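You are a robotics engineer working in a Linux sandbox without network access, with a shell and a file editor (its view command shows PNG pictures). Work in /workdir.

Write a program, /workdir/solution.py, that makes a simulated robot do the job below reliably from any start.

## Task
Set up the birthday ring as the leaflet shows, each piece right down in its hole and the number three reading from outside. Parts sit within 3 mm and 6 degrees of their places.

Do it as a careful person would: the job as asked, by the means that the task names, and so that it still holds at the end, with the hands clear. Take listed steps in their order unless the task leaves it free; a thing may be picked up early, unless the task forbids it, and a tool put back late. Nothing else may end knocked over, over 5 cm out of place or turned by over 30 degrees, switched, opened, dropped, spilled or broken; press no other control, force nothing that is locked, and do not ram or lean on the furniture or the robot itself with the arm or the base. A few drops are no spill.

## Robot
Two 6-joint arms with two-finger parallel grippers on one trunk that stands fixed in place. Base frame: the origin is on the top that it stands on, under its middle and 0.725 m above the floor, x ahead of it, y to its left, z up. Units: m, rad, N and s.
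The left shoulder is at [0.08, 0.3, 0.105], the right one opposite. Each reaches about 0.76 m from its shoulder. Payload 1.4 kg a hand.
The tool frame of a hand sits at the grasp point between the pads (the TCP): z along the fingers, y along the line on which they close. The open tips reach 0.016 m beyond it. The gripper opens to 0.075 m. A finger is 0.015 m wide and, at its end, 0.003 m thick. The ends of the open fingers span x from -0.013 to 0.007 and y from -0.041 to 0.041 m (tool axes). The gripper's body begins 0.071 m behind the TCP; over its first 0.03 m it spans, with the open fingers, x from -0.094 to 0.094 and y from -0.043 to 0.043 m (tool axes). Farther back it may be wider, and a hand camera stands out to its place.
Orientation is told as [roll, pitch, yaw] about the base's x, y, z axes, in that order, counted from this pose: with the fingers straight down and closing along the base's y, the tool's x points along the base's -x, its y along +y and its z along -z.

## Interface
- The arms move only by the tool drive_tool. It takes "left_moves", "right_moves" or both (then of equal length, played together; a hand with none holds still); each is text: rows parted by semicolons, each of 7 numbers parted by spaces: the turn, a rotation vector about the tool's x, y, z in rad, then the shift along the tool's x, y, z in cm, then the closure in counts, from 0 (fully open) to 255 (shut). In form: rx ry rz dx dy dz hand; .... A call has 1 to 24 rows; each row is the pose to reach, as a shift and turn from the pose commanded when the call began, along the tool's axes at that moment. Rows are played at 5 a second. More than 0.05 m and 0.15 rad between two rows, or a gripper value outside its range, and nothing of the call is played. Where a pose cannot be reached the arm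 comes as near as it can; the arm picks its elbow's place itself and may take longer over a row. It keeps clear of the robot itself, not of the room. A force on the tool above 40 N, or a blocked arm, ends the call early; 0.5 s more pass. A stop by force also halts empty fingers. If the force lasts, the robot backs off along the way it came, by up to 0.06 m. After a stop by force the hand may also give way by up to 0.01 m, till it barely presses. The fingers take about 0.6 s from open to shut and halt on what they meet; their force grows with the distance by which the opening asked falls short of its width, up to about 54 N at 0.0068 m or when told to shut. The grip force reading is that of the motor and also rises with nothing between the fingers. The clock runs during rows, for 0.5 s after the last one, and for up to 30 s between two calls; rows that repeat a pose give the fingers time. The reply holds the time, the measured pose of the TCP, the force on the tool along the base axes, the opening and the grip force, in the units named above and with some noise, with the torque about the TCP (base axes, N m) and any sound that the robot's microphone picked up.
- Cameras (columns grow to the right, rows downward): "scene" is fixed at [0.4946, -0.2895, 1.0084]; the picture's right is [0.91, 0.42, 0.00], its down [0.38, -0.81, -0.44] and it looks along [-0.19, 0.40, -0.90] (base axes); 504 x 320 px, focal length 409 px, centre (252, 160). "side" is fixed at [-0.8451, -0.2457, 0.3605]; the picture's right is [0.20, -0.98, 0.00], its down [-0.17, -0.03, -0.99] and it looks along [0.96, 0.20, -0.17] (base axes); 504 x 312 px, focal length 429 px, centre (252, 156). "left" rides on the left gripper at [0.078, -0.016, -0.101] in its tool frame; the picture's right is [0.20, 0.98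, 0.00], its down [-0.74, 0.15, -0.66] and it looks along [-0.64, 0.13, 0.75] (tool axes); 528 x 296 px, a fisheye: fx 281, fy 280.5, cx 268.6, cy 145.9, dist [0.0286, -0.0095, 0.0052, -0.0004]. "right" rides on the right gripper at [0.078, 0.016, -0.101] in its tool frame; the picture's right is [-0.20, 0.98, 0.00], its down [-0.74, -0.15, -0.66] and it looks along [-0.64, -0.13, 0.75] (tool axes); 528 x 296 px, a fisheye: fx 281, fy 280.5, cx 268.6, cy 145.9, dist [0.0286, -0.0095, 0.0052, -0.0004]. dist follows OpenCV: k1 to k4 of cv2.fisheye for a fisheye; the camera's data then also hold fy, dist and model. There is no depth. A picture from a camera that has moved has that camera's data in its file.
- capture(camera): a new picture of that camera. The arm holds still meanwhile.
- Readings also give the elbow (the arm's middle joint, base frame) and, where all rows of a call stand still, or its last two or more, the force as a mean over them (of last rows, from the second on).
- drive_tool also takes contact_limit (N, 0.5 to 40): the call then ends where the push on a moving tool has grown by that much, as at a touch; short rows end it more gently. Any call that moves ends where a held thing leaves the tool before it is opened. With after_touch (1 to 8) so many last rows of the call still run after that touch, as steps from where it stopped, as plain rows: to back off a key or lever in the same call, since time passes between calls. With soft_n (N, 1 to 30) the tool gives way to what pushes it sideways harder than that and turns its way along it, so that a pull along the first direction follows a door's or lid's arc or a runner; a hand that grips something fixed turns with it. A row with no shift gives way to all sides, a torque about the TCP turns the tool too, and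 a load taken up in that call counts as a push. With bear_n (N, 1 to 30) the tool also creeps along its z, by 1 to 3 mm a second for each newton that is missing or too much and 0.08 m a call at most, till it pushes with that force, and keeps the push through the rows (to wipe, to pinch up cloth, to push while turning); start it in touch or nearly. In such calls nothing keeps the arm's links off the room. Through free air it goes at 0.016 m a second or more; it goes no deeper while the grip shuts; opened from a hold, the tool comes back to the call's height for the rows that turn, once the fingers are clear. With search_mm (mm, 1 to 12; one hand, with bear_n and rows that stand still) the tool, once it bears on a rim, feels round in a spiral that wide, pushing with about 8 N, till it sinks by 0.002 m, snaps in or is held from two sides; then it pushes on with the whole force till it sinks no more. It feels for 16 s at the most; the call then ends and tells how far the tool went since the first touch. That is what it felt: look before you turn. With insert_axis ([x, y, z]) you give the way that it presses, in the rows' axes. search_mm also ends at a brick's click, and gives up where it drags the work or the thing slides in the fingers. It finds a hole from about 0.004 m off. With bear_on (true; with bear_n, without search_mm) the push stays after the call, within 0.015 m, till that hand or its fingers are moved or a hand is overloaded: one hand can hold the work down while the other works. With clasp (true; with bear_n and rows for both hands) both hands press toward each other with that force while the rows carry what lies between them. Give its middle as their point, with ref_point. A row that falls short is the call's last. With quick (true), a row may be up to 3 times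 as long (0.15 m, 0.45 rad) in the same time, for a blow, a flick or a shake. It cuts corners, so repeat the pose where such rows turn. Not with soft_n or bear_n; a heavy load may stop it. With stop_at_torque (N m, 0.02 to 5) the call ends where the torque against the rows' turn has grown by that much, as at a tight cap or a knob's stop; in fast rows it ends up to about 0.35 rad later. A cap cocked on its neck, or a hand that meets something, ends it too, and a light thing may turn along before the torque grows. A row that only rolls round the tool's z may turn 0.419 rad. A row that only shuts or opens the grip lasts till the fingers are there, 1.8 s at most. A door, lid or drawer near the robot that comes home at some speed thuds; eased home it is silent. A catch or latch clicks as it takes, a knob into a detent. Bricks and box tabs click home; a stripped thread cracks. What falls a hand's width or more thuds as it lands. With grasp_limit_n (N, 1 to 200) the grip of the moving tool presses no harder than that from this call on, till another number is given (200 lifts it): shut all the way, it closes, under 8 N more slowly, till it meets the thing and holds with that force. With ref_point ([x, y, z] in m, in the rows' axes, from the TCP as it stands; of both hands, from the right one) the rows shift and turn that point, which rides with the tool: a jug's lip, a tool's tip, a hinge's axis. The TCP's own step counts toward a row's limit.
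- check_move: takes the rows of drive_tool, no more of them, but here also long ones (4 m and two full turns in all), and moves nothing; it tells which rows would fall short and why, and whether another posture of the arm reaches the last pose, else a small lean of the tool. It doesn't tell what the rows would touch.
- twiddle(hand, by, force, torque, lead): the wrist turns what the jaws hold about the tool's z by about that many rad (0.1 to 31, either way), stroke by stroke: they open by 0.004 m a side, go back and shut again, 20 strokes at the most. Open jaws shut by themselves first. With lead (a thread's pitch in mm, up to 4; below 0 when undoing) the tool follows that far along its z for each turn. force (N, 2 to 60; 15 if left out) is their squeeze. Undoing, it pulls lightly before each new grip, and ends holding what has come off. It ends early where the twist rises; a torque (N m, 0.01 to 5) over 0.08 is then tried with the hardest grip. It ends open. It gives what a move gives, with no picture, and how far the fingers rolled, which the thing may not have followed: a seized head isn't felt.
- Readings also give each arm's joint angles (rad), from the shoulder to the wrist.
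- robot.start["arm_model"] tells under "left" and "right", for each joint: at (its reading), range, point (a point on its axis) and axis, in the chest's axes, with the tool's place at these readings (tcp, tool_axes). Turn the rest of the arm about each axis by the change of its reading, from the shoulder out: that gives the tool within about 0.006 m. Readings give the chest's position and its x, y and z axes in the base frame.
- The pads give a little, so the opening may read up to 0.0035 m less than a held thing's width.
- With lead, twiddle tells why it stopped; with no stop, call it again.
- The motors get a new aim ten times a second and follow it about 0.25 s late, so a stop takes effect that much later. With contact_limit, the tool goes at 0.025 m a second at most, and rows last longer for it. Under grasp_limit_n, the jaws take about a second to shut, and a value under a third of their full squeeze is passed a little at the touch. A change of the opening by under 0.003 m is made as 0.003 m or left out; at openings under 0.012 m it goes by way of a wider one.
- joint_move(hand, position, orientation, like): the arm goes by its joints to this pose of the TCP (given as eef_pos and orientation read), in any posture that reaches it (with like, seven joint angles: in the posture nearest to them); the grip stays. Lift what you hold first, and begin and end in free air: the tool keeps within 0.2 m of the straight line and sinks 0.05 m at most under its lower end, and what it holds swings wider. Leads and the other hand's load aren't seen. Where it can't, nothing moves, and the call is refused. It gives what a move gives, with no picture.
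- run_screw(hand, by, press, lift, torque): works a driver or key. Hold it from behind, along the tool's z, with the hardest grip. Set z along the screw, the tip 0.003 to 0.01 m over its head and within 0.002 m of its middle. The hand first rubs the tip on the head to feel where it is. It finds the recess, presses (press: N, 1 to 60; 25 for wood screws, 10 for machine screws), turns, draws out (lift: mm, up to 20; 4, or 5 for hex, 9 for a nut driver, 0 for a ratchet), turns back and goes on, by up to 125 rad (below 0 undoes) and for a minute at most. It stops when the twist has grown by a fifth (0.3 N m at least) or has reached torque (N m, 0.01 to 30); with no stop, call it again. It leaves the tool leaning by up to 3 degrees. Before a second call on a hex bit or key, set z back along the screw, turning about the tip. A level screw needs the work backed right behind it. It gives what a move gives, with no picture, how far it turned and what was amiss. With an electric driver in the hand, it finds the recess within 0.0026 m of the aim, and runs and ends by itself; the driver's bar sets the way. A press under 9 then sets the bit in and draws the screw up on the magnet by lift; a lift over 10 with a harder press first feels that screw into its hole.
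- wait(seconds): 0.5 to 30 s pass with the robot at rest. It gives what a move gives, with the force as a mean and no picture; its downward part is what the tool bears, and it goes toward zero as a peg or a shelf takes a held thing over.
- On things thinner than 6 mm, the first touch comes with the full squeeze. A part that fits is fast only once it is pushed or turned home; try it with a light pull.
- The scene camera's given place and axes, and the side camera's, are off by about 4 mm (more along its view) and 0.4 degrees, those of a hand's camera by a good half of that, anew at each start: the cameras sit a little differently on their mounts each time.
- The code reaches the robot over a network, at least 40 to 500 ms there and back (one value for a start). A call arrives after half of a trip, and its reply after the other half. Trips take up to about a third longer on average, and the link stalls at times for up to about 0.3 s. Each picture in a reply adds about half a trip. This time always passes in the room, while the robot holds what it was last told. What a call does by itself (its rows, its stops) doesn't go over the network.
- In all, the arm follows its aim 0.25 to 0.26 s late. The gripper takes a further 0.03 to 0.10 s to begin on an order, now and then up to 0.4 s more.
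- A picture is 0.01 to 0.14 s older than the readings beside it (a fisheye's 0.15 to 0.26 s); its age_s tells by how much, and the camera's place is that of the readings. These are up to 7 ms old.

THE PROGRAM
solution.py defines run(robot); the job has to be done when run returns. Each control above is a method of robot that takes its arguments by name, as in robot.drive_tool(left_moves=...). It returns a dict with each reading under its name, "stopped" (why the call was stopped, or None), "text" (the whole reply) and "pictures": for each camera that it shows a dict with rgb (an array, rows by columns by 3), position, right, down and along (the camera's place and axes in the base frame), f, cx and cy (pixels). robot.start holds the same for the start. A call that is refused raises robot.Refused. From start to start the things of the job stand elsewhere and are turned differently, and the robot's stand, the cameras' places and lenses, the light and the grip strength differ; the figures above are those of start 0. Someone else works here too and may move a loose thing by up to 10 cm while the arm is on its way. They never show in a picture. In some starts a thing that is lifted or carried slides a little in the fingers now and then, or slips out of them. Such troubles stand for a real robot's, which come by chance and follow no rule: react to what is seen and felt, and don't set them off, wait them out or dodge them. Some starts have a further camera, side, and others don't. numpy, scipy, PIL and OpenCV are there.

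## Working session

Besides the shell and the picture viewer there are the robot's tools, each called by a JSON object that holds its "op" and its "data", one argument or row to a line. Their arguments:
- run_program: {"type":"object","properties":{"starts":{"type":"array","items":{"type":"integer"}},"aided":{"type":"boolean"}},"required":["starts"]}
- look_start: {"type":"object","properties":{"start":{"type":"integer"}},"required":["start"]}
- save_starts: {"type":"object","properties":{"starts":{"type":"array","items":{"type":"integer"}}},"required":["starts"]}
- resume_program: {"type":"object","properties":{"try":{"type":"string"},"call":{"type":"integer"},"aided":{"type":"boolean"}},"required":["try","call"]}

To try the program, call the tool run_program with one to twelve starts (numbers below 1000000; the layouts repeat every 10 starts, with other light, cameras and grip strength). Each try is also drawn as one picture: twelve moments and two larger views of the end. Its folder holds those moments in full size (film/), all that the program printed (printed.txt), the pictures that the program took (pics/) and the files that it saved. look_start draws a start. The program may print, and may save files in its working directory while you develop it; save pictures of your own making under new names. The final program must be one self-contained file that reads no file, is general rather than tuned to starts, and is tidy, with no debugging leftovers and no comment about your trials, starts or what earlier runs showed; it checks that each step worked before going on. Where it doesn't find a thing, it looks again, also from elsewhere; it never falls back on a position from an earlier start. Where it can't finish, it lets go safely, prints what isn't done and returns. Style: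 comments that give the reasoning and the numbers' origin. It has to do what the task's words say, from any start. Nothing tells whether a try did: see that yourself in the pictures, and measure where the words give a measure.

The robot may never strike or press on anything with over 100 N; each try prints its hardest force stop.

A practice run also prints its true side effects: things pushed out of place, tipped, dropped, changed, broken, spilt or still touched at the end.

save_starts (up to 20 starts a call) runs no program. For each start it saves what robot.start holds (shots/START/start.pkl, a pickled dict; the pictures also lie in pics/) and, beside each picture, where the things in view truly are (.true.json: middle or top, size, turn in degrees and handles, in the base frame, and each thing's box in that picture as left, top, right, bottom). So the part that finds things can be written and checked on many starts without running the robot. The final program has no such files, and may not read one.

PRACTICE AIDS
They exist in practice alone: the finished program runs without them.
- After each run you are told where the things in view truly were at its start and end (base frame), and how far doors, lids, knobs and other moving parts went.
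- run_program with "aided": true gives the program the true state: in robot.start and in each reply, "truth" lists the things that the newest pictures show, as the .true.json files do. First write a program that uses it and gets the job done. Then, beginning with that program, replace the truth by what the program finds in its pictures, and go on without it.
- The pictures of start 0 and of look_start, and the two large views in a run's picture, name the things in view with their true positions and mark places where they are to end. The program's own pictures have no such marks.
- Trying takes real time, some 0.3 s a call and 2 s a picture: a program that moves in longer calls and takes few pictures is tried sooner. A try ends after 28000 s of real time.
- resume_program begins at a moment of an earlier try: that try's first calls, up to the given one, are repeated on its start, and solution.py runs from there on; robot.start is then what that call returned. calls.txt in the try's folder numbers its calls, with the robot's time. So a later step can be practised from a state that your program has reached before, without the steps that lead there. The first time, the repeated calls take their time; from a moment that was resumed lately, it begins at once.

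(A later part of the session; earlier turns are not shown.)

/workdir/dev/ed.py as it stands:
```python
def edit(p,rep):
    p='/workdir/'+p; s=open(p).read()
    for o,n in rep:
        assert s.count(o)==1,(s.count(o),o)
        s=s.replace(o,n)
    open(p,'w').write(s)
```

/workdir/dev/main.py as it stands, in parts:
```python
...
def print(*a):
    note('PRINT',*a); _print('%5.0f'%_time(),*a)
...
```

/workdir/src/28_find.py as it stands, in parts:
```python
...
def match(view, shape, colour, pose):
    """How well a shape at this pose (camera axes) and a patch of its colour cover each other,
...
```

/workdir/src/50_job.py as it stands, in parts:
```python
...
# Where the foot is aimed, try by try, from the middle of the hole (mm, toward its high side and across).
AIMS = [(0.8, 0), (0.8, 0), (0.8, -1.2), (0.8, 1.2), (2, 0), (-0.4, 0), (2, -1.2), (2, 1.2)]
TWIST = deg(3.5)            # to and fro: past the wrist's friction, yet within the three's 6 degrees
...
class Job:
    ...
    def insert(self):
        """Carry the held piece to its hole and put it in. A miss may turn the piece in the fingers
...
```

```bash
cd /workdir && sed -n 1400,1790p solution.py
```

```text
            three = next((pose for kind, pose in table.take_stock(self.look()) if kind is NUMBER), three)
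        holes = np.round(wrap(bearing(-three[:, 1]) - bearing(table.ring[:, 0])) / (np.pi / 3))
        table.ring = table.ring @ upright([0, 0, 0], holes * np.pi / 3)
        self.placing += 1

    # ---- taking a piece

    def hand_yaws(self, piece):
        """A round piece can be taken from any side; the three by its faces."""
        if self.kind.is_round:
            return self.arm.radial(piece[:3, 3]) + TURNS
        return bearing(piece[:, 0]) + np.array([0, np.pi])

    def plan(self, piece):
        """The hand's yaw and tilt for taking a piece, such that it can also be put in its hole."""
        kind, mouth = self.kind, self.table.mouth(self.kind, self.hole)
        round_piece, round_hole = (self.table.obstacles(self.arm, but=pose[:3, 3]) for pose in (piece, mouth))
        yaws, plans = self.hand_yaws(piece), []
        for tilt, choice in product(deg(np.r_[10:41:5]), [yaws] if kind.is_round else yaws[:, None]):
            pick = plan_pick(self.arm, kind, piece, tilt, round_piece, choice)
            if pick:
                held = inv(upright(piece[:3, 3], pick[1]) @ grasp(kind, tilt)) @ piece
                place = plan_place(self.arm, kind, held, mouth, round_hole)
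                if place:
                    plans.append((pick[0] + place[0] + ((tilt - deg(15)) / deg(7)) ** 2, pick[1], tilt))
        if not plans:
            raise Trouble(f"the {kind.name} or its hole is out of reach")
        return min(plans)[1:]

    def take_hold(self, shape, piece, yaw, tilt):
        """Come down on an upright piece in stages, looking at it anew from each, and grip it."""
        arm, kind = self.arm, self.kind
        piece = upright(piece[:3, 3], yaw if kind.is_round else bearing(piece[:, 0]))
        hand = upright([0, 0, 0], yaw - bearing(piece[:, 0])) @ grasp(kind, tilt)
        rise = max(0.04, kind.shape.height + 0.012 - kind.tip)
        self.travel(arm.within_reach(shifted(piece @ hand, rise * UP - 0.015 * heading(yaw))), kind.opening)
        for height in (0.022, 0, 0, 0, 0, None):
            view = self.look()
            free, guess = self.table.unhidden(view, self.table.loose, piece[:3, 3]), inv(view.pose) @ piece
            nearby = inv(view.pose) @ grid(piece, span(0.012, 0.001), span(0.012, 0.001))
            start = nearby[np.argmax(colour_cover(view, shape, kind.colour, nearby, free))] if height else None
            local, _, share = fit_shape(view, shape, kind.colour, guess, STANDING if height else SIGHTED, free, start)
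            if share < 0.55:
                raise Trouble(f"the {kind.name} is no longer where it was")
            seen = view.pose @ local
            if kind.is_round:
                seen = seen @ upright([0, 0, 0], yaw - bearing(seen[:, 0]))
            piece = upright(seen[:3, 3], bearing(seen[:, 0]))
            off = gap(piece @ hand, arm.pose())
            # The fingers pinch with their last few millimetres, so they have to be within about two.
            if np.all(np.abs(off[:3]) < [0.002, 0.0018, 0.0017]) or height is None:
                break
            if height:
                arm.move(shifted(piece @ hand, (height + 0.01) * UP), speed=0.3)
            if np.linalg.norm(off[:3]) > 0.01:
                arm.follow(shifted(piece @ hand, (height + 0.005) * UP))
                arm.follow(shifted(piece @ hand, height * UP))
            else:
                self.steer(frame(piece[:3, 3], (piece @ hand)[:3, :3]), inv(piece @ hand) @ piece, 0.001)
        held = inv(arm.pose()) @ seen
        arm.grip(0)
        width = arm.opening()
        if abs(width - kind.width) > 0.004:          # more than the pads' give of 3.5 mm
            arm.grip(kind.opening)
            raise Trouble(f"the grip on the {kind.name} reads {width:.4f} m")
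        held[1, 3] -= apply(held, kind.tip * UP)[1]          # the fingers have centred it
        self.table.loose = [entry for entry in self.table.loose if apart(entry[1][:3, 3], piece[:3, 3]) > 0.02]
        self.held, self.tilt = held, tilt

    def steer(self, goal, carried, within):
        """Bring a frame that rides with the tool to the goal's origin, within so much along the
        goal's axes. Each move ends some tenths of a millimetre off, by chance, so small steps go
        on till one ends well."""
        for count in range(16):
            error = -(inv(goal) @ self.arm.pose() @ carried)[:3, 3]
            if np.all(np.abs(error) < np.multiply(within, 1 + count / 16)):
                break
            if np.linalg.norm(error) > 0.012 - 0.0005 * count:
                raise Trouble("something holds the hand back")
            self.arm.play([shifted(self.arm.command, goal[:3, :3] @ (0.6 * error).clip(-0.0008, 0.0008))])

    def draw_out(self):
        """Lift straight out of a hole, in steps so that the tool's drift is taken back each time."""
        start = self.arm.pose()
        for height in (0.008, 0.016, 0.035):
            self.arm.follow(shifted(start, height * UP), speed=0.1 if height < 0.02 else 0.2)

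    def sight_held(self, view):
        """Measure how the piece lies in the fingers: it may have slid or turned between them."""
        kind, to_camera = self.kind, inv(self.arm.mount)
        if self.arm.opening() < kind.width / 2:
            raise Trouble(f"the {kind.name} has slipped out of the fingers")
        local, share = fit_held(view, kind, to_camera @ self.held, to_camera)
        if share < 0.5:
            raise Trouble(f"the {kind.name} is not in the fingers as it should be")
        self.held = self.arm.mount @ local
        view.free = view.past_fingers & ~kind.shape.mask(view, local, 3)

    # ---- putting it in

    def over(self, offset, angle=0.0, twist=0.0):
        """The tool's pose with the held piece's foot at this offset from the mouth."""
        return leaning(self.mouth, self.spin + twist, offset, angle) @ inv(self.held)

    def foot(self):
        return (inv(self.mouth) @ self.arm.pose() @ self.held)[:3, 3]

    def is_deep(self, depth, aside=0.006):
        """Do the readings put the foot that far below the mouth, and no farther off its middle?"""
        foot = self.foot()
        return foot[2] < -depth and np.linalg.norm(foot[:2]) < aside

    def aim_at(self, mouth):
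        """Choose from which side the hand brings the held piece to a mouth."""
        plan = plan_place(self.arm, self.kind, self.held, mouth, self.table.obstacles(self.arm, but=mouth[:3, 3]))
        if plan is None:
            raise Trouble(f"the place for the {self.kind.name} is out of reach")
        self.turn, self.spin = plan[1]
        self.mouth = mouth @ upright([0, 0, 0], self.turn)

    def sight_mouth(self, view):
        """Measure the mouth in a close picture: from the ring, and for a candle from its holder."""
        guess = inv(view.pose) @ self.table.ring
        local, information, share = self.table.fit_ring(view, self.table.ring)
        known = spread(0.003, 0.003, 0.0015, deg(0.4), deg(0.4), deg(2))
        local = guess @ nudge(np.linalg.solve(information + known, information @ gap(guess, local)))
        mouth, cup_share = local @ hole_frame(self.hole), 1.0
        if self.kind.is_candle:
            stiffness = spread(0.0015, 0.0015, 0.0005, deg(1), deg(1), 0.01)
            holder, _, cup_share = fit_shape(view, HOLDERS.seated, "yellow", mouth @ frame(-HOLE_DEPTH * UP),
                                             stiffness, view.free, slide=6)
            mouth = frame(apply(holder, HOLDER.height * UP), mouth[:3, :3])
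        if min(share, cup_share) < 0.45:
            raise Trouble("the hole is not where it was")
        self.mouth = view.pose @ mouth @ upright([0, 0, 0], self.turn)
        self.table.ring = view.pose @ local

    def hover(self, aim):
        """Bring the leaning foot to a millimetre over the mouth. The piece is measured while it is
        well clear, where the hole's dark edge can't be taken for its own."""
        arm, low = self.arm, self.kind.foot_radius * np.sin(LEAN)
        arm.move(self.over(aim + 0.03 * UP, LEAN), speed=0.5)
        arm.move(self.over(aim + 0.018 * UP, LEAN), speed=0.15, rest=2)
        view = self.look()
        self.sight_held(view)
        self.sight_mouth(view)
        for height in (0.008, 0.003):
            arm.follow(self.over(aim + (low + height) * UP, LEAN), speed=0.08)
        self.sight_mouth(self.look())
        self.steer(self.mouth @ frame(aim + (low + 0.0012) * UP), self.held, [0.0005, 0.0004, 0.0008])

    def twisting(self, start, end, angles=(0, 0), rows=12):
        """Command the foot from one offset to another while the piece twists to and fro about its
        own axis: a sliding contact gives way to a small push where a resting one sticks."""
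        shares = np.linspace(0, 1, rows)
        twists = np.r_[np.resize([TWIST, TWIST, -TWIST, -TWIST], rows - 1), 0]
        self.arm.trace([self.over(start + share * (end - start), np.interp(share, [0, 1], angles), twist)
                        for share, twist in zip(shares, twists)])

    def work_in(self, aim):
        """Set the foot's low edge in the hole, draw it against the wall there, which centres it,
        bring the piece upright and push it home. The soft arm turns each millimetre beyond a touch
        into about 2 N. True if the piece has gone in."""
        self.arm.take_lead()
        start = self.foot()
        pressed = np.r_[start[:2], -0.003]
        self.arm.trace([self.over(start + share * (pressed - start), LEAN) for share in (0.3, 0.6, 1, 1)])
        drawn = pressed + [-0.005, 0, -0.002]
        self.twisting(pressed, drawn, (LEAN, LEAN))
        if self.foot()[2] > -0.003:
            # Friction keeps it on the rim: pull the harder toward the middle the farther off it is.
            further = drawn - (2 * self.foot() * [1, 1, 0] + [0.001, 0, 0]).clip(-0.005, 0.005)
            self.twisting(drawn, further, (LEAN, LEAN))
            drawn = further
        # Brought upright on the rim, it would turn in the fingers or wedge. With its low edge on the
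        # rim it reads 0 mm deep or less; lying on the rim's other side, off the middle, up to 2.
        if not (self.is_deep(0.003) or self.is_deep(0.0008, aside=0.003)):
            return False
        self.twisting(drawn, pressed - aim + [-0.001, 0, -0.006], (LEAN, 0))
        # Upright on the rim, the arm's give alone reads up to 4.5 mm deep; in the hole it is 6 and more.
        if self.is_deep(0.0055):
            self.push_home()
            if self.is_down():
                return True
        self.loosen()
        return False

    def push_home(self):
        """Push on to 5 mm beyond the floor of the hole, and stop pressing."""
        self.twisting(self.foot(), -(self.kind.depth + 0.005) * UP, rows=9)
        self.ease()

    def ease(self):
        self.arm.play([self.arm.read_pose()] * 2)

    def loosen(self):
        """A foot that reads off the middle while the hole has it has cocked the piece by that much,
        so it binds and would lift the ring. Lean the hand back by that angle."""
        self.ease()
        self.arm.take_lead()
        foot = self.foot()
        cocked = np.clip(np.arctan2(foot[0], self.kind.tip), -LEAN / 2, LEAN)
        self.twisting(foot, foot + 0.004 * UP, (0, cocked))

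    def close_look(self, least_in_view=0.6):
        """How the piece in hand, or just let go, lies off its seat; None if it doesn't show there."""
        view = self.look()
        ring = self.table.fit_ring(view, self.table.ring)[0]
        view.free = view.past_fingers
        return self.table.off_seat(view, ring, self.kind, self.hole, least_in_view)

    def is_down(self):
        """Is the piece over half way down, so that it can't fall out when let go? One that turns in
        the fingers feels much like one that sinks, so a picture has to agree. The fingers hide most
        of a candle, but a turn that passed for its 12 mm would also take the foot far off the middle."""
        if self.kind.is_candle:
            return self.is_deep(self.kind.depth / 2)
        off = self.close_look(least_in_view=0.2)
        return self.is_deep(self.kind.depth / 2, aside=np.inf) and off is not None and off[2] < self.kind.depth / 2

    def insert(self):
        """Carry the held piece to its hole and put it in. A miss may turn the piece in the fingers
        or shift the ring, so each try begins with a new look at both and a new plan."""
        for along, across in AIMS:
            self.sight_held(self.view_ring()[0])
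            # A push on the rim drives the hand forward, so misses add up to an ever greater tilt.
            # A new grip ends that, but a candle is too slim to be stood down for one.
            if tilt_of(self.held) > max(deg(35), self.tilt + deg(10)) and not self.kind.is_candle:
                self.set_down()
                raise Trouble(f"the {self.kind.name} has turned in the fingers and is put down to be taken anew")
            self.aim_at(self.table.mouth(self.kind, self.hole))
            self.travel(self.over(0.035 * UP, LEAN))
            aim = np.array([along, across, 0]) / 1000
            self.hover(aim)
            if self.work_in(aim):
                return
            self.ease()
            self.draw_out()
        raise Trouble(f"the {self.kind.name} does not go into its hole")

    def release(self):
        """Open a centimetre a side and rise till the fingertips are over the piece."""
        arm, kind = self.arm, self.kind
        self.held = None
        arm.grip(kind.width + 0.02)
        start = arm.pose()
        arm.follow(shifted(start, 0.015 * UP))
        arm.follow(arm.within_reach(shifted(start, max(0.04, kind.shape.height - kind.tip + 0.015) * UP)), speed=0.3)

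    def set_down(self):
        """Stand the held piece on the bare table inside the ring. If it has turned very far in the
        fingers it has to lean, for at over 45 degrees of tilt the camera would come down on the ring."""
        depth = self.kind.depth
        self.held = pivot(min(0.0, deg(45) - tilt_of(self.held))) @ self.held
        self.aim_at(shifted(self.table.ring, depth * UP))
        self.travel(self.over(0.025 * UP))
        for height in (0.006, -0.001):
            self.arm.follow(self.over((height - depth) * UP))
        self.ease()
        self.table.loose.append((self.kind, self.table.ring))
        self.release()

    # ---- checking

    def inspect(self, steps):
        """How the pieces of these steps lie off their seats; None for one that isn't there.
        What one picture doesn't show well is looked at from other sides."""
        found = dict.fromkeys(steps)
        for turn in deg([0, 60, -60]):
            unseen = [step for step in steps if found[step] is None]
            if unseen:
                view, ring = self.view_ring(turn=turn)
                found.update({step: self.table.off_seat(view, ring, *step) for step in unseen})
        return found

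    def mend(self, off):
        """Take hold of a piece that stands too high or faces wrongly, turn it and push it down."""
        kind = self.kind
        piece = self.table.ring @ seat(kind, self.hole) @ nudge(off)
        obstacles = self.table.obstacles(self.arm, but=piece[:3, 3])
        # What the wrist can't turn at one go is left for the next grip.
        for twist, tilt in product(-off[5] * np.array([1, 0.5]), deg([15, 10, 25])):
            plan = plan_pick(self.arm, kind, piece, tilt, obstacles, self.hand_yaws(piece), twist)
            if plan:
                break
        else:
            raise Trouble(f"the {kind.name} can't be reached in its hole")
        self.take_hold(kind.seated, piece, plan[1], tilt)
        self.table.done.remove((kind, self.hole))
        self.mouth, self.spin = self.arm.pose() @ self.held @ frame((kind.depth - off[2]) * UP), 0.0
        self.arm.take_lead()
        foot = self.foot()
        self.arm.trace([self.over(foot, 0, share * twist) for share in np.linspace(0, 1, 3 + int(abs(twist) / deg(4)))])
        self.spin = twist
        self.push_home()
        self.table.done.append((kind, self.hole))
        self.release()

    # ---- the steps

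    def place(self, kind, hole):
        """Bring about one step, from wherever an earlier attempt has left it."""
        table, step = self.table, (kind, hole)
        self.kind, self.hole = step
        if step not in table.done:
            if self.held is None:
                piece = self.find(kind)
                self.use_arm(piece[:3, 3], table.mouth(*step)[:3, 3])
                self.take_hold(kind.waiting, piece, *self.plan(piece))
                self.draw_out()
            self.insert()
            table.done.append(step)
            self.release()
            if amiss(self.close_look()) < WELL_SEATED:
                return
        for limit in (WELL_SEATED, WELL_SEATED, WELL_SEATED, 1):
            off = self.inspect([step])[step]
            if amiss(off) < limit:
                return
            if off is None:
                table.done.remove(step)
                raise Trouble(f"the {kind.name} is not in its hole")
            self.mend(off)
        raise Trouble(f"the {kind.name} does not sit as it should")

    def recover(self):
        """After trouble: stop pressing and rise, with the piece if it is still in the fingers."""
        if self.arm is None:
            return
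        self.ease()
        if self.held is not None and self.arm.opening() < self.kind.width / 2:
            # It may have stayed in its hole, so it counts as done till a look there says otherwise.
            self.table.done.append((self.kind, self.hole))
            self.held = None
        if self.held is None and self.arm.closure == closure_for(0):
            self.arm.grip(self.kind.width + 0.02)
        if self.arm.pose()[2, 3] < 0.1:
            self.draw_out()

    def attempt(self, task, *arguments):
        """Do a task. After trouble, a refused call or a fit that breaks down, get clear and begin
        it anew from what is then to be seen."""
        for count in range(ATTEMPTS):
            try:
                if count:
                    self.recover()
                return task(*arguments)
            except (Trouble, self.robot.Refused, np.linalg.LinAlgError, cv2.error) as trouble:
                print(f"Trouble: {trouble}")
        raise Trouble(f"{ATTEMPTS} attempts have failed")

    def get_ready(self):
        self.ring_from_afar()
        self.use_arm(self.table.ring[:3, 3])
        self.find_front()

    def work(self):
        self.attempt(self.get_ready)
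        for step in STEPS:
            self.attempt(self.place, *step)
            self.checked.append(step)
        # A later step may have disturbed an earlier one. A holder's seat shows in its candle's.
        found = self.attempt(self.inspect, [step for step in STEPS if step[0] is not HOLDERS])
        for step, off in found.items():
            if amiss(off) > WELL_SEATED:
                self.checked.remove(step)
                self.attempt(self.place, *step)
                self.checked.append(step)

    def withdraw(self):
        """Leave the hands empty and clear of the work."""
        self.recover()
        if self.held is not None:
            self.set_down()
        if self.arm is not None:
            self.park(self.arm)


def run(robot):
    job = Job(robot)
    for task in (job.work, lambda: job.attempt(job.withdraw)):
        try:
            task()
        except Trouble as trouble:
            print(f"Giving up: {trouble}")
    undone = [f"{kind.name} in hole {hole}" for kind, hole in STEPS if (kind, hole) not in job.checked]
    print("Not done (hole 0 is the front one): " + ", ".join(undone) if undone else "The birthday ring is set up.")
```

```bash
cd /workdir && ls runs | sed 's/_.*//' | sort | uniq -c | tail -12; grep -n "note(" src/50_job.py | head -30; cat dev/scan.py
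```

```text
      4 017
     10 018
      6 019
     12 020
     12 021
      1 022
      6 023
      6 024
      4 025
      4 026
      3 027
     12 028
163:        note("seat", kind.name, round(share, 2), off[:3] * 1e3, np.degrees(off[3:]))
281:                    note("ring", round(fit[2], 2), moved[:3] * 1e3, np.degrees(moved[3:]))
356:        note("plan", round(min(plans)[0], 1), np.degrees([wrap(min(plans)[1] - self.arm.radial(piece[:3, 3])), min(plans)[2]]))
379:            note("pick", kind.name, share, piece[:3, 3] * 1e3, off[:3] * 1e3, np.degrees(off[3:]))
411:        note("steer", count, -error * 1e3)
425:        note("held", round(share, 2), (moved := gap(self.held, self.arm.mount @ local))[:3] * 1e3, np.degrees(moved[3:]), self.arm.opening() * 1e3)
452:        note("place plan", plan[0], np.degrees([wrap(forward(self.over(UP * 0)) - self.arm.radial(mouth[:3, 3])), wrap(self.spin), np.arccos(-self.over(UP * 0)[2, 2]), np.arccos(-self.over(UP * 0, LEAN)[2, 2])]))
466:        note("mouth", round(share, 2), round(cup_share, 2), gap(self.mouth, view.pose @ mouth)[:3] * 1e3, "foot", self.foot() * 1e3)
493:        note(" twisted", self.foot() * 1e3, self.arm.reading("ft_force"))
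503:        note(" pressed", self.foot() * 1e3)
595:        note(" planted", self.foot() * 1e3, self.arm.reading("ft_force"))
701:        note("final", [round(amiss(off), 2) for off in found.values()])
import glob,re,sys,numpy as np
for f in sorted(glob.glob(f'runs/{sys.argv[1]}*/notes.txt')):
    out=[];kind=None;L=open(f).read().split('\n')
    for l in L:
        m=re.match(r'\s*\d+ pick (\D+) ',l)
        if m: kind=m.group(1)
        v=[float(x) for x in re.findall(r'-?\d+\.?\d*',l)]; w=l.split()
        if len(w)<2: continue
        if w[1]=='held' and (v[1]<0.65 or max(map(abs,v[2:5]))>3.5 or max(map(abs,v[5:8]))>3): out.append(kind+':'+l.strip())
        if w[1] in('PRINT','short','heard') and 'is set up' not in l: out.append(l.strip()[:170])
        if w[1]=='mouth' and (min(v[1:3])<0.6 or max(map(abs,v[3:6]))>5): out.append(kind+':'+l.strip())
        if w[1]=='ring' and (v[1]<0.65 or (v[0]>30 and max(map(abs,v[2:5]))>7)): out.append(l.strip())
        if w[1]=='seat' and (v[1]<0.6 or v[4]>2 or abs(v[7])>3.4): out.append(l.strip())
        if w[1]=='final' and ('inf' in l or max(x for x in v[1:] if x!=64)>0.55): out.append(l)
        if w[1]=='twisted' and abs(v[-1])>25: out.append(l)
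    print(f,'presses',sum(' pressed' in l for l in L),'picks',sum(' pick ' in l for l in L)); 
    for o in out: print('    ',o)
```

```bash
cd /workdir && python3 - <<'E'
import glob,re
from collections import Counter
C=Counter()
for f in sorted(glob.glob('runs/0[12][0-9]*/notes.txt')):
    if f[5:8] not in('018','020','028','019'): continue
    kind=None;n=0
    for l in open(f):
        m=re.match(r'\s*\d+ pick (\D+) ',l)
        if m:
            if n: C[(kind,n)]+=1
            kind=m.group(1);n=0
        if ' pressed' in l: n+=1
    if n: C[(kind,n)]+=1
for k in sorted(C): print(k,C[k])
E
grep -n -A200 "pick yellow" runs/028_start76/notes.txt | cut -c1-170 | grep -v " ring \| steer " | head -70
```

```text
('blue candle', 1) 30
('blue candle', 2) 2
('candle holder', 1) 97
('candle holder', 2) 3
('candle holder', 5) 6
('fir tree', 1) 31
('fir tree', 2) 2
('number three', 1) 30
('number three', 2) 2
('number three', 4) 1
('number three', 7) 4
('number three', 8) 1
('number three', 10) 1
('number three', 14) 1
('red candle', 1) 31
('red candle', 2) 1
('red candle', 11) 3
('red candle', 12) 1
('red candle', 53) 1
('toadstool', 1) 33
('yellow candle', 1) 28
('yellow candle', 2) 1
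('yellow candle', 3) 1
('yellow candle', 5) 1
('yellow candle', 6) 1
232:  651 pick yellow candle 0.9565 [516.5 304.1   4.1] [ -4.    0.2 -74.3] [ 0.3 -0.5  0.3]
233-  657 pic 76 take_hold call 363
234:  657 pick yellow candle 0.9444 [516.7 304.1   4.8] [ -4.8   0.7 -19.3] [-0.1 -0.1 -0. ]
235-  661 pic 77 take_hold call 366
236:  661 pick yellow candle 0.9462 [516.4 304.1   3.1] [-1.1  1.2 -3.6] [-0.2 -0.  -0. ]
238-  665 pic 78 take_hold call 370
239:  665 pick yellow candle 0.9543 [516.5 301.9   3.2] [-0.   1.8 -1. ] [-0.3  0.2  0.2]
241-  669 pic 79 take_hold call 374
242:  669 pick yellow candle 0.9541 [516.3 301.5   2.9] [-0.3  1.  -0. ] [-0.4  0.1  0.3]
243-  683 pic 80 view_ring call 381
245-  683  alt (np.float64(40.99999999999999), np.int64(91), np.float64(0.7252747252747253)) (np.float64(78.0), np.int64(84), np.float64(0.9642857142857143)) [ 0.4 -0.5  
246-  683 held 0.96 [ 0.4 -0.5  5.3] [ 0.9 -7.5  0.4] 10.9
247-  683 place plan 0.0 [ 0.   0.4  7.1 20. ]
248-  692 pic 81 hover call 386
249-  692  alt (np.float64(82.0), np.int64(84), np.float64(0.9880952380952381)) (np.float64(81.0), np.int64(83), np.float64(0.9879518072289156)) [ 1.5  0.3 -2.2] [ 0.2  1
250-  692 held 0.99 [ 0.8  0.1 -0.9] [ 0.2  0.2 -0.1] 10.9
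251-  692 mouth 0.82 0.77 [ 0.1 -2.1  1. ] foot [-0.1 -0.8 18.4]
252-  697 pic 82 hover call 389
253-  697 mouth 0.87 0.87 [-0.  -1.   0.6] foot [1.3 0.8 4.5]
255-  707  pressed [2.1 2.4 1.1]
256-  710  twisted [2.4 0.3 1. ] [ 1.1  1.5 12.6]
257-  714  twisted [ 2.7 -0.5  1.3] [ 2.  -2.   9.9]
258-  725 pic 83 view_ring call 405
260-  725  alt (np.float64(83.0), np.int64(83), np.float64(1.0)) (np.float64(83.0), np.int64(83), np.float64(1.0)) [-0.8 -0.2  0.9] [-0.4  0.7  0.1]
261-  725 held 1.0 [-0.8 -0.2  1. ] [-0.3  0.3  0. ] 10.9
262-  725 place plan 0.0 [ 0.   0.4  7.5 20.4]
263-  734 pic 84 hover call 410
264-  734  alt (np.float64(71.0), np.int64(83), np.float64(0.927710843373494)) (np.float64(69.85185185185185), np.int64(82), np.float64(0.9259259259259259)) [ 1.5  0.3 -2
265-  734 held 0.93 [ 0.8  0.2 -0.8] [ 0.1  0.1 -0. ] 10.9
266-  734 mouth 0.82 0.81 [ 0.6 -2.8  1.4] foot [-0.6  2.9 16.8]
267-  739 pic 85 hover call 413
268-  739 mouth 0.87 0.84 [ 0.1 -1.3  0.5] foot [0.3 0.8 4.3]
270-  748  pressed [ 3. -0.  1.]
271-  752  twisted [3.5 0.4 0.9] [-1.7  2.4 11.1]
272-  755  twisted [ 3.  -1.1  1.2] [ 1.8 -1.  10.5]
273-  766 pic 86 view_ring call 429
275-  766  alt (np.float64(83.0), np.int64(83), np.float64(1.0)) (np.float64(83.0), np.int64(83), np.float64(1.0)) [-0.8 -0.2  0.8] [-0.4  0.7  0.1]
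276-  766 held 1.0 [-0.9 -0.2  1. ] [-0.3  0.2  0. ] 10.9
277-  766 place plan 0.0 [ 0.   0.4  7.8 20.8]
278-  776 pic 87 hover call 434
279-  776  alt (np.float64(74.99999999999999), np.int64(83), np.float64(0.9518072289156626)) (np.float64(74.0), np.int64(82), np.float64(0.9512195121951219)) [ 1.7  0.3 -
280-  776 held 0.95 [ 1.   0.2 -1.1] [0.1 0.  0. ] 10.9
281-  776 mouth 0.83 0.78 [ 1.1 -4.3  1.2] foot [ 0.   1.3 17.1]
282-  780 pic 88 hover call 437
283-  780 mouth 0.85 0.88 [-0.5 -0.8  0.7] foot [1.4 0.3 5.5]
285-  787  pressed [1.9 0.2 1. ]
286-  790  twisted [ 1.8 -0.5  0.6] [ 3.1 -1.6 10. ]
287-  793  twisted [ 1.4 -1.2  0.8] [-3.3  4.5  3.1]
288-  804 pic 89 view_ring call 450
290-  804  alt (np.float64(83.0), np.int64(83), np.float64(1.0)) (np.float64(83.0), np.int64(83), np.float64(1.0)) [-0.8 -0.2  0.8] [-0.3  0.6  0. ]
291-  804 held 1.0 [-0.9 -0.2  0.9] [-0.2  0.2  0. ] 10.9
292-  804 place plan 0.0 [ 0.   0.4  8.1 21. ]
293-  813 pic 90 hover call 455
294-  813  alt (np.float64(79.0), np.int64(83), np.float64(0.9759036144578314)) (np.float64(77.0), np.int64(83), np.float64(0.963855421686747)) [ 1.6  0.3 -2.4] [0.3 0.9 
295-  813 held 0.98 [ 0.8  0.2 -1.1] [0.3 0.1 0. ] 10.9
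296-  813 mouth 0.81 0.77 [ 0.7 -2.6  1.2] foot [ 0.6  3.6 17.2]
297-  818 pic 91 hover call 458
298-  818 mouth 0.88 0.85 [-0.1  0.1  1. ] foot [1.1 1.8 4.1]
300-  825  pressed [2.  1.8 1.5]
301-  829  twisted [2.4 0.7 0.8] [ 1.2 -1.5  9.9]
302-  832  twisted [1.9 0.7 1.2] [ 2.6 -1.6  6.1]
303-  843 pic 92 view_ring call 472
305-  843  alt (np.float64(81.02380952380953), np.int64(83), np.float64(0.9880952380952381)) (np.float64(86.0), np.int64(86), np.float64(1.0)) [-1.2 -0.3  1.6] [-0.6  0.5
306-  843 held 0.99 [-0.8 -0.2  0.9] [-0.3  0.1  0. ] 10.9
307-  843 place plan 0.0 [ 0.   0.5  8.3 21.3]
308-  853 pic 93 hover call 477
309-  853  alt (np.float64(77.0), np.int64(83), np.float64(0.963855421686747)) (np.float64(77.0), np.int64(83), np.float64(0.963855421686747)) [ 0.9  0.2 -1.5] [0.1 0.8 0
310-  853 held 0.96 [ 0.5  0.1 -0.9] [0.2 0.2 0. ] 10.9
311-  853 mouth 0.81 0.82 [ 0.8 -4.   1.4] foot [ 1.1  2.3 18.1]
312-  858 pic 94 hover call 480
```

```bash
cd /workdir && python3 - <<'E'
import glob,re
for f in sorted(glob.glob('runs/0[12][0-9]*/notes.txt')):
    if f[5:8] not in('018','020','028','019'): continue
    kind=None;n=0;out=[]
    for l in open(f):
        m=re.match(r'\s*\d+ pick (\D+) ',l)
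        if m:
            if n>1: out.append((kind,n))
            kind=m.group(1);n=0
        if ' pressed' in l: n+=1
    if n>1: out.append((kind,n))
    if out: print(f,out)
import sys; sys.path.insert(0,'dev')
from ed import edit
edit('src/50_job.py',[("AIMS = [(0.8, 0), (0.8, 0), (0.8, -1.2), (0.8, 1.2), (2, 0), (-0.4, 0), (2, -1.2), (2, 1.2)]",
"AIMS = [(0.8, 0), (0.8, 0), (-0.4, 0), (0.8, -1.2), (0.8, 1.2), (2, 0), (-0.4, -1.2), (-0.4, 1.2)]")])
E
python3 dev/final.py; cp solution.py final_029.py; python3 -c "import solution"
```

```text
runs/018_start40/notes.txt [('fir tree', 2)]
runs/018_start44/notes.txt [('yellow candle', 2), ('blue candle', 2)]
runs/018_start46/notes.txt [('yellow candle', 3)]
runs/018_start47/notes.txt [('red candle', 2), ('blue candle', 2)]
runs/018_start48/notes.txt [('fir tree', 2), ('number three', 4)]
runs/019_start23/notes.txt [('candle holder', 5), ('number three', 7), ('red candle', 11)]
runs/019_start44/notes.txt [('candle holder', 5), ('number three', 10), ('red candle', 53)]
runs/019_start46/notes.txt [('candle holder', 5), ('number three', 7), ('red candle', 11)]
runs/019_start47/notes.txt [('candle holder', 5), ('number three', 7), ('red candle', 12)]
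runs/019_start48/notes.txt [('candle holder', 5), ('number three', 7), ('red candle', 11)]
runs/019_start54/notes.txt [('candle holder', 5), ('number three', 8), ('number three', 14)]
runs/020_start60/notes.txt [('number three', 2)]
runs/020_start63/notes.txt [('yellow candle', 5)]
runs/020_start67/notes.txt [('candle holder', 2)]
runs/020_start68/notes.txt [('candle holder', 2)]
runs/028_start72/notes.txt [('candle holder', 2)]
runs/028_start76/notes.txt [('number three', 2), ('yellow candle', 6)]
1787 lines
```

{"op": "run_program", "data": {
  "starts": [200,201,202,203,204,205,206,207,208,209,214,216]
}}

```text
start 200: the program ran to its end; ended at 698 s after 399 calls; force stops 0; side effects: none; picture: runs/029_start200/film.png
truly, at the start (base frame, m): birthday ring middle [0.311, 0.101, 0.01], turned -128.0 degrees; candle holder middle [0.48, 0.353, 0.02], turned -45.0 degrees; red birthday candle middle [0.46, 0.22, 0.051], turned -45.0 degrees; candle holder middle [0.442, 0.315, 0.02], turned -45.0 degrees; yellow birthday candle middle [0.537, 0.296, 0.051], turned -45.0 degrees; candle holder middle [0.404, 0.276, 0.02], turned -45.0 degrees; blue birthday candle middle [0.499, 0.258, 0.051], turned -45.0 degrees; wooden number three middle [0.103, -0.084, 0.043], turned -136.0 degrees; wooden fir tree middle [0.143, -0.044, 0.04], turned -136.0 degrees; wooden toadstool middle [0.066, -0.12, 0.037], turned -136.0 degrees; candle tray middle [0.47, 0.286, 0.009], turned -135.0 degrees; birthday ring leaflet middle [0.505, -0.162, 0.133], turned -133.0 degrees; figure tray middle [0.104, -0.082, 0.009], turned -136.0 degrees
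truly, at the end (base frame, m): birthday ring middle [0.312, 0.104, 0.01], turned -129.0 degrees; candle holder middle [0.326, 0.189, 0.02], turned -63.0 degrees; red birthday candle middle [0.233, 0.074, 0.056], turned -133.0 degrees; candle holder middle [0.378, 0.051, 0.02], turned -89.0 degrees; yellow birthday candle middle [0.378, 0.051, 0.056], turned -91.0 degrees; candle holder middle [0.233, 0.074, 0.02], turned -100.0 degrees; blue birthday candle middle [0.326, 0.189, 0.056], turned -63.0 degrees; wooden number three middle [0.245, 0.157, 0.043], turned -130.0 degrees; wooden fir tree middle [0.298, 0.021, 0.04], turned -70.0 degrees; wooden toadstool middle [0.391, 0.134, 0.037], turned -61.0 degrees; birthday ring leaflet middle [0.505, -0.162, 0.133], turned -133.0 degrees; candle tray middle [0.474, 0.288, 0.009], turned -134.0 degrees; figure tray middle [0.103, -0.084, 0.009], turned -136.0 degrees
The birthday ring is set up.

start 201: the program ran to its end; ended at 623 s after 405 calls; force stops 0; side effects: none; picture: runs/029_start201/film.png
truly, at the start (base frame, m): birthday ring middle [0.308, 0.127, 0.01], turned -140.0 degrees; candle holder middle [0.515, 0.388, 0.02], turned -45.0 degrees; red birthday candle middle [0.496, 0.255, 0.051], turned -45.0 degrees; candle holder middle [0.477, 0.35, 0.02], turned -45.0 degrees; yellow birthday candle middle [0.572, 0.332, 0.051], turned -45.0 degrees; candle holder middle [0.439, 0.312, 0.02], turned -45.0 degrees; blue birthday candle middle [0.534, 0.293, 0.051], turned -45.0 degrees; wooden number three middle [0.137, -0.047, 0.043], turned -135.0 degrees; wooden fir tree middle [0.176, -0.008, 0.04], turned -135.0 degrees; wooden toadstool middle [0.1, -0.084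, 0.037], turned -135.0 degrees; candle tray middle [0.506, 0.322, 0.009], turned -135.0 degrees; birthday ring leaflet middle [0.487, -0.151, 0.133], turned -133.0 degrees; figure tray middle [0.138, -0.046, 0.009], turned -135.0 degrees
truly, at the end (base frame, m): birthday ring middle [0.307, 0.127, 0.01], turned -139.0 degrees; candle holder middle [0.335, 0.207, 0.02], turned -76.0 degrees; red birthday candle middle [0.224, 0.111, 0.056], turned -130.0 degrees; candle holder middle [0.363, 0.063, 0.02], turned -86.0 degrees; yellow birthday candle middle [0.363, 0.063, 0.056], turned -96.0 degrees; candle holder middle [0.224, 0.111, 0.02], turned -97.0 degrees; blue birthday candle middle [0.335, 0.208, 0.056], turned -58.0 degrees; wooden number three middle [0.25, 0.19, 0.043], turned -138.0 degrees; wooden fir tree middle [0.279, 0.047, 0.04], turned -63.0 degrees; wooden toadstool middle [0.39, 0.143, 0.037], turned -65.0 degrees; birthday ring leaflet middle [0.487, -0.151, 0.133], turned -133.0 degrees; candle tray middle [0.51, 0.324, 0.009], turned -134.0 degrees
The birthday ring is set up.

start 202: the program ran to its end; ended at 563 s after 416 calls; force stops 0; side effects: none; picture: runs/029_start202/film.png
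truly, at the start (base frame, m): birthday ring middle [0.257, 0.083, 0.01], turned -135.0 degrees; candle holder middle [0.461, 0.359, 0.02], turned -31.0 degrees; red birthday candle middle [0.474, 0.225, 0.051], turned -31.0 degrees; candle holder middle [0.433, 0.313, 0.02], turned -31.0 degrees; yellow birthday candle middle [0.529, 0.318, 0.051], turned -31.0 degrees; candle holder middle [0.405, 0.266, 0.02], turned -31.0 degrees; blue birthday candle middle [0.502, 0.272, 0.051], turned -31.0 degrees; wooden number three middle [0.108, -0.087, 0.043], turned -134.0 degrees; wooden fir tree middle [0.147, -0.047, 0.04], turned -134.0 degrees; wooden toadstool middle [0.071, -0.125, 0.037], turned -134.0 degrees; candle tray middle [0.467, 0.292, 0.009], turned -121.0 degrees; figure tray middle [0.109, -0.086, 0.009], turned -134.0 degrees; birthday ring leaflet middle [0.57, -0.084, 0.133], turned -130.0 degrees
truly, at the end (base frame, m): birthday ring middle [0.259, 0.082, 0.01], turned -136.0 degrees; candle holder middle [0.282, 0.165, 0.02], turned -49.0 degrees; red birthday candle middle [0.178, 0.061, 0.056], turned -144.0 degrees; candle holder middle [0.319, 0.022, 0.02], turned -114.0 degrees; yellow birthday candle middle [0.319, 0.022, 0.056], turned -96.0 degrees; candle holder middle [0.177, 0.061, 0.02], turned -106.0 degrees; blue birthday candle middle [0.282, 0.165, 0.056], turned -51.0 degrees; wooden number three middle [0.199, 0.142, 0.043], turned -136.0 degrees; wooden fir tree middle [0.237, 0.001, 0.04], turned -78.0 degrees; wooden toadstool middle [0.342, 0.104, 0.037], turned -72.0 degrees; figure tray middle [0.109, -0.087, 0.009], turned -134.0 degrees; candle tray middle [0.471, 0.291, 0.009], turned -121.0 degrees; birthday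 ring leaflet middle [0.57, -0.084, 0.133], turned -130.0 degrees
The birthday ring is set up.

start 203: the program ran to its end; ended at 668 s after 445 calls; force stops 0; side effects: none; picture: runs/029_start203/film.png
truly, at the start (base frame, m): birthday ring middle [0.287, 0.081, 0.01], turned -133.0 degrees; candle holder middle [0.482, 0.351, 0.02], turned -51.0 degrees; red birthday candle middle [0.448, 0.221, 0.051], turned -51.0 degrees; candle holder middle [0.44, 0.317, 0.02], turned -51.0 degrees; yellow birthday candle middle [0.533, 0.288, 0.051], turned -51.0 degrees; candle holder middle [0.398, 0.283, 0.02], turned -51.0 degrees; blue birthday candle middle [0.491, 0.254, 0.051], turned -51.0 degrees; wooden number three middle [0.11, -0.083, 0.043], turned -128.0 degrees; wooden fir tree middle [0.144, -0.039, 0.04], turned -128.0 degrees; wooden toadstool middle [0.078, -0.124, 0.037], turned -128.0 degrees; candle tray middle [0.465, 0.286, 0.009], turned -141.0 degrees; figure tray middle [0.111, -0.081, 0.009], turned -128.0 degrees; birthday ring leaflet middle [0.56, -0.089, 0.133], turned -132.0 degrees
truly, at the end (base frame, m): birthday ring middle [0.284, 0.084, 0.01], turned -132.0 degrees; candle holder middle [0.204, 0.058, 0.02], turned -106.0 degrees; red birthday candle middle [0.203, 0.058, 0.056], turned -138.0 degrees; candle holder middle [0.348, 0.027, 0.02], turned -91.0 degrees; yellow birthday candle middle [0.348, 0.027, 0.056], turned -93.0 degrees; candle holder middle [0.302, 0.167, 0.02], turned -78.0 degrees; blue birthday candle middle [0.303, 0.167, 0.056], turned -78.0 degrees; wooden number three middle [0.22, 0.139, 0.043], turned -132.0 degrees; wooden fir tree middle [0.267, 0.001,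 0.04], turned -77.0 degrees; wooden toadstool middle [0.365, 0.11, 0.037], turned -63.0 degrees; figure tray middle [0.112, -0.083, 0.009], turned -128.0 degrees; candle tray middle [0.469, 0.286, 0.009], turned -141.0 degrees; birthday ring leaflet middle [0.56, -0.089, 0.133], turned -132.0 degrees
The birthday ring is set up.

start 204: the program ran to its end; ended at 678 s after 455 calls; force stops 0; side effects: none; picture: runs/029_start204/film.png
truly, at the start (base frame, m): birthday ring middle [0.276, -0.212, 0.01], turned -90.0 degrees; candle holder middle [0.23, 0.15, 0.02], turned 1.0 degrees; red birthday candle middle [0.313, 0.044, 0.051], turned 1.0 degrees; candle holder middle [0.232, 0.096, 0.02], turned 1.0 degrees; yellow birthday candle middle [0.31, 0.152, 0.051], turned 1.0 degrees; candle holder middle [0.233, 0.042, 0.02], turned 1.0 degrees; blue birthday candle middle [0.311, 0.098, 0.051], turned 1.0 degrees; wooden number three middle [0.289, -0.443, 0.043], turned -87.0 degrees; wooden fir tree middle [0.286, -0.387, 0.04], turned -87.0 degrees; wooden toadstool middle [0.292, -0.495, 0.037], turned -87.0 degrees; figure tray middle [0.289, -0.441, 0.009], turned -87.0 degrees; birthday ring leaflet middle [0.607, -0.171, 0.133], turned -91.0 degrees; candle tray middle [0.272, 0.097, 0.009], turned -89.0 degrees
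truly, at the end (base frame, m): birthday ring middle [0.276, -0.212, 0.01], turned -90.0 degrees; candle holder middle [0.233, -0.138, 0.02], turned -33.0 degrees; red birthday candle middle [0.233, -0.285, 0.056], turned -95.0 degrees; candle holder middle [0.361, -0.212, 0.02], turned -57.0 degrees; yellow birthday candle middle [0.361, -0.212, 0.056], turned -44.0 degrees; candle holder middle [0.234, -0.285, 0.02], turned -86.0 degrees; blue birthday candle middle [0.233, -0.138, 0.056], turned -10.0 degrees; wooden number three middle [0.191, -0.214, 0.043], turned -90.0 degrees; wooden fir tree middle [0.319, -0.285, 0.04], turned -13.0 degrees; wooden toadstool middle [0.318, -0.138, 0.037], turned -15.0 degrees; figure tray middle [0.291, -0.442, 0.009], turned -87.0 degrees; candle tray middle [0.272, 0.101, 0.009], turned -88.0 degrees; birthday ring leaflet middle [0.607, -0.171, 0.133], turned -91.0 degrees
The birthday ring is set up.

start 205: the program ran to its end; ended at 686 s after 449 calls; force stops 0; side effects: none; picture: runs/029_start205/film.png
truly, at the start (base frame, m): birthday ring middle [0.347, 0.14, 0.01], turned -134.0 degrees; candle holder middle [0.515, 0.398, 0.02], turned -46.0 degrees; red birthday candle middle [0.494, 0.266, 0.051], turned -46.0 degrees; candle holder middle [0.476, 0.361, 0.02], turned -46.0 degrees; yellow birthday candle middle [0.571, 0.341, 0.051], turned -46.0 degrees; candle holder middle [0.438, 0.323, 0.02], turned -46.0 degrees; blue birthday candle middle [0.532, 0.304, 0.051], turned -46.0 degrees; wooden number three middle [0.122, -0.076, 0.043], turned -138.0 degrees; wooden fir tree middle [0.164, -0.038, 0.04], turned -138.0 degrees; wooden toadstool middle [0.084, -0.111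, 0.037], turned -138.0 degrees; birthday ring leaflet middle [0.495, -0.165, 0.133], turned -128.0 degrees; candle tray middle [0.504, 0.332, 0.009], turned -136.0 degrees; figure tray middle [0.124, -0.074, 0.009], turned -138.0 degrees
truly, at the end (base frame, m): birthday ring middle [0.346, 0.139, 0.01], turned -133.0 degrees; candle holder middle [0.366, 0.222, 0.02], turned -67.0 degrees; red birthday candle middle [0.264, 0.115, 0.056], turned -121.0 degrees; candle holder middle [0.264, 0.115, 0.02], turned -89.0 degrees; yellow birthday candle middle [0.408, 0.08, 0.056], turned -101.0 degrees; candle holder middle [0.408, 0.081, 0.02], turned -70.0 degrees; blue birthday candle middle [0.366, 0.222, 0.056], turned -60.0 degrees; wooden number three middle [0.283, 0.196, 0.043], turned -134.0 degrees; wooden fir tree middle [0.327, 0.056, 0.04], turned -58.0 degrees; wooden toadstool middle [0.428, 0.163, 0.037], turned -63.0 degrees; birthday ring leaflet middle [0.495, -0.165, 0.133], turned -128.0 degrees; candle tray middle [0.507, 0.332, 0.009], turned -135.0 degrees; figure tray middle [0.124, -0.078, 0.009], turned -137.0 degrees
Trouble: the candle holder is no longer where it was
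The birthday ring is set up.

start 206: the program ran to its end; ended at 806 s after 611 calls; force stops 0; side effects: none; picture: runs/029_start206/film.png
truly, at the start (base frame, m): birthday ring middle [0.293, 0.098, 0.01], turned -140.0 degrees; candle holder middle [0.464, 0.347, 0.02], turned -36.0 degrees; red birthday candle middle [0.466, 0.212, 0.051], turned -36.0 degrees; candle holder middle [0.432, 0.303, 0.02], turned -36.0 degrees; yellow birthday candle middle [0.529, 0.3, 0.051], turned -36.0 degrees; candle holder middle [0.401, 0.259, 0.02], turned -36.0 degrees; blue birthday candle middle [0.498, 0.256, 0.051], turned -36.0 degrees; wooden number three middle [0.099, -0.089, 0.043], turned -138.0 degrees; wooden fir tree middle [0.14, -0.051, 0.04], turned -138.0 degrees; wooden toadstool middle [0.06, -0.124, 0.037], turned -138.0 degrees; candle tray middle [0.465, 0.279, 0.009], turned -126.0 degrees; figure tray middle [0.1, -0.087, 0.009], turned -138.0 degrees; birthday ring leaflet middle [0.563, -0.09, 0.133], turned -131.0 degrees
truly, at the end (base frame, m): birthday ring middle [0.294, 0.1, 0.01], turned -142.0 degrees; candle holder middle [0.325, 0.179, 0.02], turned -85.0 degrees; red birthday candle middle [0.21, 0.088, 0.056], turned -140.0 degrees; candle holder middle [0.347, 0.034, 0.02], turned -91.0 degrees; yellow birthday candle middle [0.347, 0.034, 0.056], turned -92.0 degrees; candle holder middle [0.21, 0.088, 0.02], turned -109.0 degrees; blue birthday candle middle [0.325, 0.179, 0.056], turned -59.0 degrees; wooden number three middle [0.24, 0.166, 0.043], turned -141.0 degrees; wooden fir tree middle [0.263, 0.021, 0.04], turned -76.0 degrees; wooden toadstool middle [0.378, 0.113, 0.037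], turned -59.0 degrees; figure tray middle [0.101, -0.088, 0.009], turned -138.0 degrees; candle tray middle [0.467, 0.28, 0.009], turned -125.0 degrees; birthday ring leaflet middle [0.563, -0.09, 0.133], turned -131.0 degrees
The birthday ring is set up.

start 207: the program ran to its end; ended at 712 s after 433 calls; force stops 0; side effects: none; picture: runs/029_start207/film.png
truly, at the start (base frame, m): birthday ring middle [0.332, 0.14, 0.01], turned -140.0 degrees; candle holder middle [0.523, 0.4, 0.02], turned -47.0 degrees; red birthday candle middle [0.498, 0.268, 0.051], turned -47.0 degrees; candle holder middle [0.483, 0.363, 0.02], turned -47.0 degrees; yellow birthday candle middle [0.577, 0.341, 0.051], turned -47.0 degrees; candle holder middle [0.444, 0.326, 0.02], turned -47.0 degrees; blue birthday candle middle [0.538, 0.304, 0.051], turned -47.0 degrees; wooden number three middle [0.122, -0.074, 0.043], turned -144.0 degrees; wooden fir tree middle [0.167, -0.041, 0.04], turned -144.0 degrees; wooden toadstool middle [0.08, -0.104, 0.037], turned -144.0 degrees; birthday ring leaflet middle [0.508, -0.184, 0.133], turned -136.0 degrees; candle tray middle [0.511, 0.334, 0.009], turned -137.0 degrees; figure tray middle [0.124, -0.073, 0.009], turned -144.0 degrees
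truly, at the end (base frame, m): birthday ring middle [0.332, 0.139, 0.01], turned -140.0 degrees; candle holder middle [0.36, 0.219, 0.02], turned -72.0 degrees; red birthday candle middle [0.248, 0.124, 0.056], turned -123.0 degrees; candle holder middle [0.387, 0.075, 0.02], turned -76.0 degrees; yellow birthday candle middle [0.387, 0.075, 0.056], turned -107.0 degrees; candle holder middle [0.248, 0.124, 0.02], turned -92.0 degrees; blue birthday candle middle [0.36, 0.219, 0.056], turned -61.0 degrees; wooden number three middle [0.275, 0.203, 0.043], turned -141.0 degrees; wooden fir tree middle [0.303, 0.059, 0.04], turned -65.0 degrees; wooden toadstool middle [0.416, 0.154, 0.037], turned -69.0 degrees; birthday ring leaflet middle [0.508, -0.184, 0.133], turned -136.0 degrees; candle tray middle [0.516, 0.332, 0.009], turned -137.0 degrees; figure tray middle [0.124, -0.077, 0.009], turned -144.0 degrees
The birthday ring is set up.

start 208: the simulator could not run this start; take another

start 209: the simulator could not run this start; take another

start 214: the program ran to its end; ended at 853 s after 497 calls; force stops 0; side effects: none; picture: runs/029_start214/film.png
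truly, at the start (base frame, m): birthday ring middle [0.276, -0.212, 0.01], turned -90.0 degrees; candle holder middle [0.23, 0.15, 0.02], turned 1.0 degrees; red birthday candle middle [0.313, 0.044, 0.051], turned 1.0 degrees; candle holder middle [0.232, 0.096, 0.02], turned 1.0 degrees; yellow birthday candle middle [0.31, 0.152, 0.051], turned 1.0 degrees; candle holder middle [0.233, 0.042, 0.02], turned 1.0 degrees; blue birthday candle middle [0.311, 0.098, 0.051], turned 1.0 degrees; wooden number three middle [0.289, -0.443, 0.043], turned -87.0 degrees; wooden fir tree middle [0.286, -0.387, 0.04], turned -87.0 degrees; wooden toadstool middle [0.292, -0.495, 0.037], turned -87.0 degrees; figure tray middle [0.289, -0.441, 0.009], turned -87.0 degrees; birthday ring leaflet middle [0.607, -0.171, 0.133], turned -91.0 degrees; candle tray middle [0.272, 0.097, 0.009], turned -89.0 degrees
truly, at the end (base frame, m): birthday ring middle [0.271, -0.212, 0.01], turned -90.0 degrees; candle holder middle [0.229, -0.286, 0.02], turned -78.0 degrees; red birthday candle middle [0.228, -0.286, 0.056], turned -106.0 degrees; candle holder middle [0.228, -0.139, 0.02], turned -29.0 degrees; yellow birthday candle middle [0.356, -0.212, 0.056], turned -44.0 degrees; candle holder middle [0.356, -0.212, 0.02], turned -43.0 degrees; blue birthday candle middle [0.228, -0.139, 0.056], turned -13.0 degrees; wooden number three middle [0.186, -0.215, 0.043], turned -90.0 degrees; wooden fir tree middle [0.314, -0.286, 0.04], turned -12.0 degrees; wooden toadstool middle [0.313, -0.139, 0.037], turned -17.0 degrees; figure tray middle [0.293, -0.443, 0.009], turned -87.0 degrees; candle tray middle [0.274, 0.1, 0.009], turned -88.0 degrees; birthday ring leaflet middle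 [0.607, -0.171, 0.133], turned -91.0 degrees
The birthday ring is set up.

start 216: the program ran to its end; ended at 664 s after 421 calls; force stops 0; side effects: none; picture: runs/029_start216/film.png
truly, at the start (base frame, m): birthday ring middle [0.293, 0.098, 0.01], turned -140.0 degrees; candle holder middle [0.464, 0.347, 0.02], turned -36.0 degrees; red birthday candle middle [0.466, 0.212, 0.051], turned -36.0 degrees; candle holder middle [0.432, 0.303, 0.02], turned -36.0 degrees; yellow birthday candle middle [0.529, 0.3, 0.051], turned -36.0 degrees; candle holder middle [0.401, 0.259, 0.02], turned -36.0 degrees; blue birthday candle middle [0.498, 0.256, 0.051], turned -36.0 degrees; wooden number three middle [0.099, -0.089, 0.043], turned -138.0 degrees; wooden fir tree middle [0.14, -0.051, 0.04], turned -138.0 degrees; wooden toadstool middle [0.06, -0.124, 0.037], turned -138.0 degrees; candle tray middle [0.465, 0.279, 0.009], turned -126.0 degrees; figure tray middle [0.1, -0.087, 0.009], turned -138.0 degrees; birthday ring leaflet middle [0.563, -0.09, 0.133], turned -131.0 degrees
truly, at the end (base frame, m): birthday ring middle [0.294, 0.098, 0.01], turned -139.0 degrees; candle holder middle [0.323, 0.178, 0.02], turned -81.0 degrees; red birthday candle middle [0.211, 0.082, 0.056], turned -137.0 degrees; candle holder middle [0.35, 0.033, 0.02], turned -89.0 degrees; yellow birthday candle middle [0.35, 0.033, 0.056], turned -88.0 degrees; candle holder middle [0.211, 0.082, 0.02], turned -86.0 degrees; blue birthday candle middle [0.323, 0.179, 0.056], turned -56.0 degrees; wooden number three middle [0.238, 0.162, 0.043], turned -140.0 degrees; wooden fir tree middle [0.266, 0.018, 0.04], turned -74.0 degrees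; wooden toadstool middle [0.378, 0.113, 0.037], turned -66.0 degrees; figure tray middle [0.101, -0.089, 0.009], turned -138.0 degrees; candle tray middle [0.471, 0.281, 0.009], turned -125.0 degrees; birthday ring leaflet middle [0.563, -0.09, 0.133], turned -131.0 degrees
The birthday ring is set up.
```

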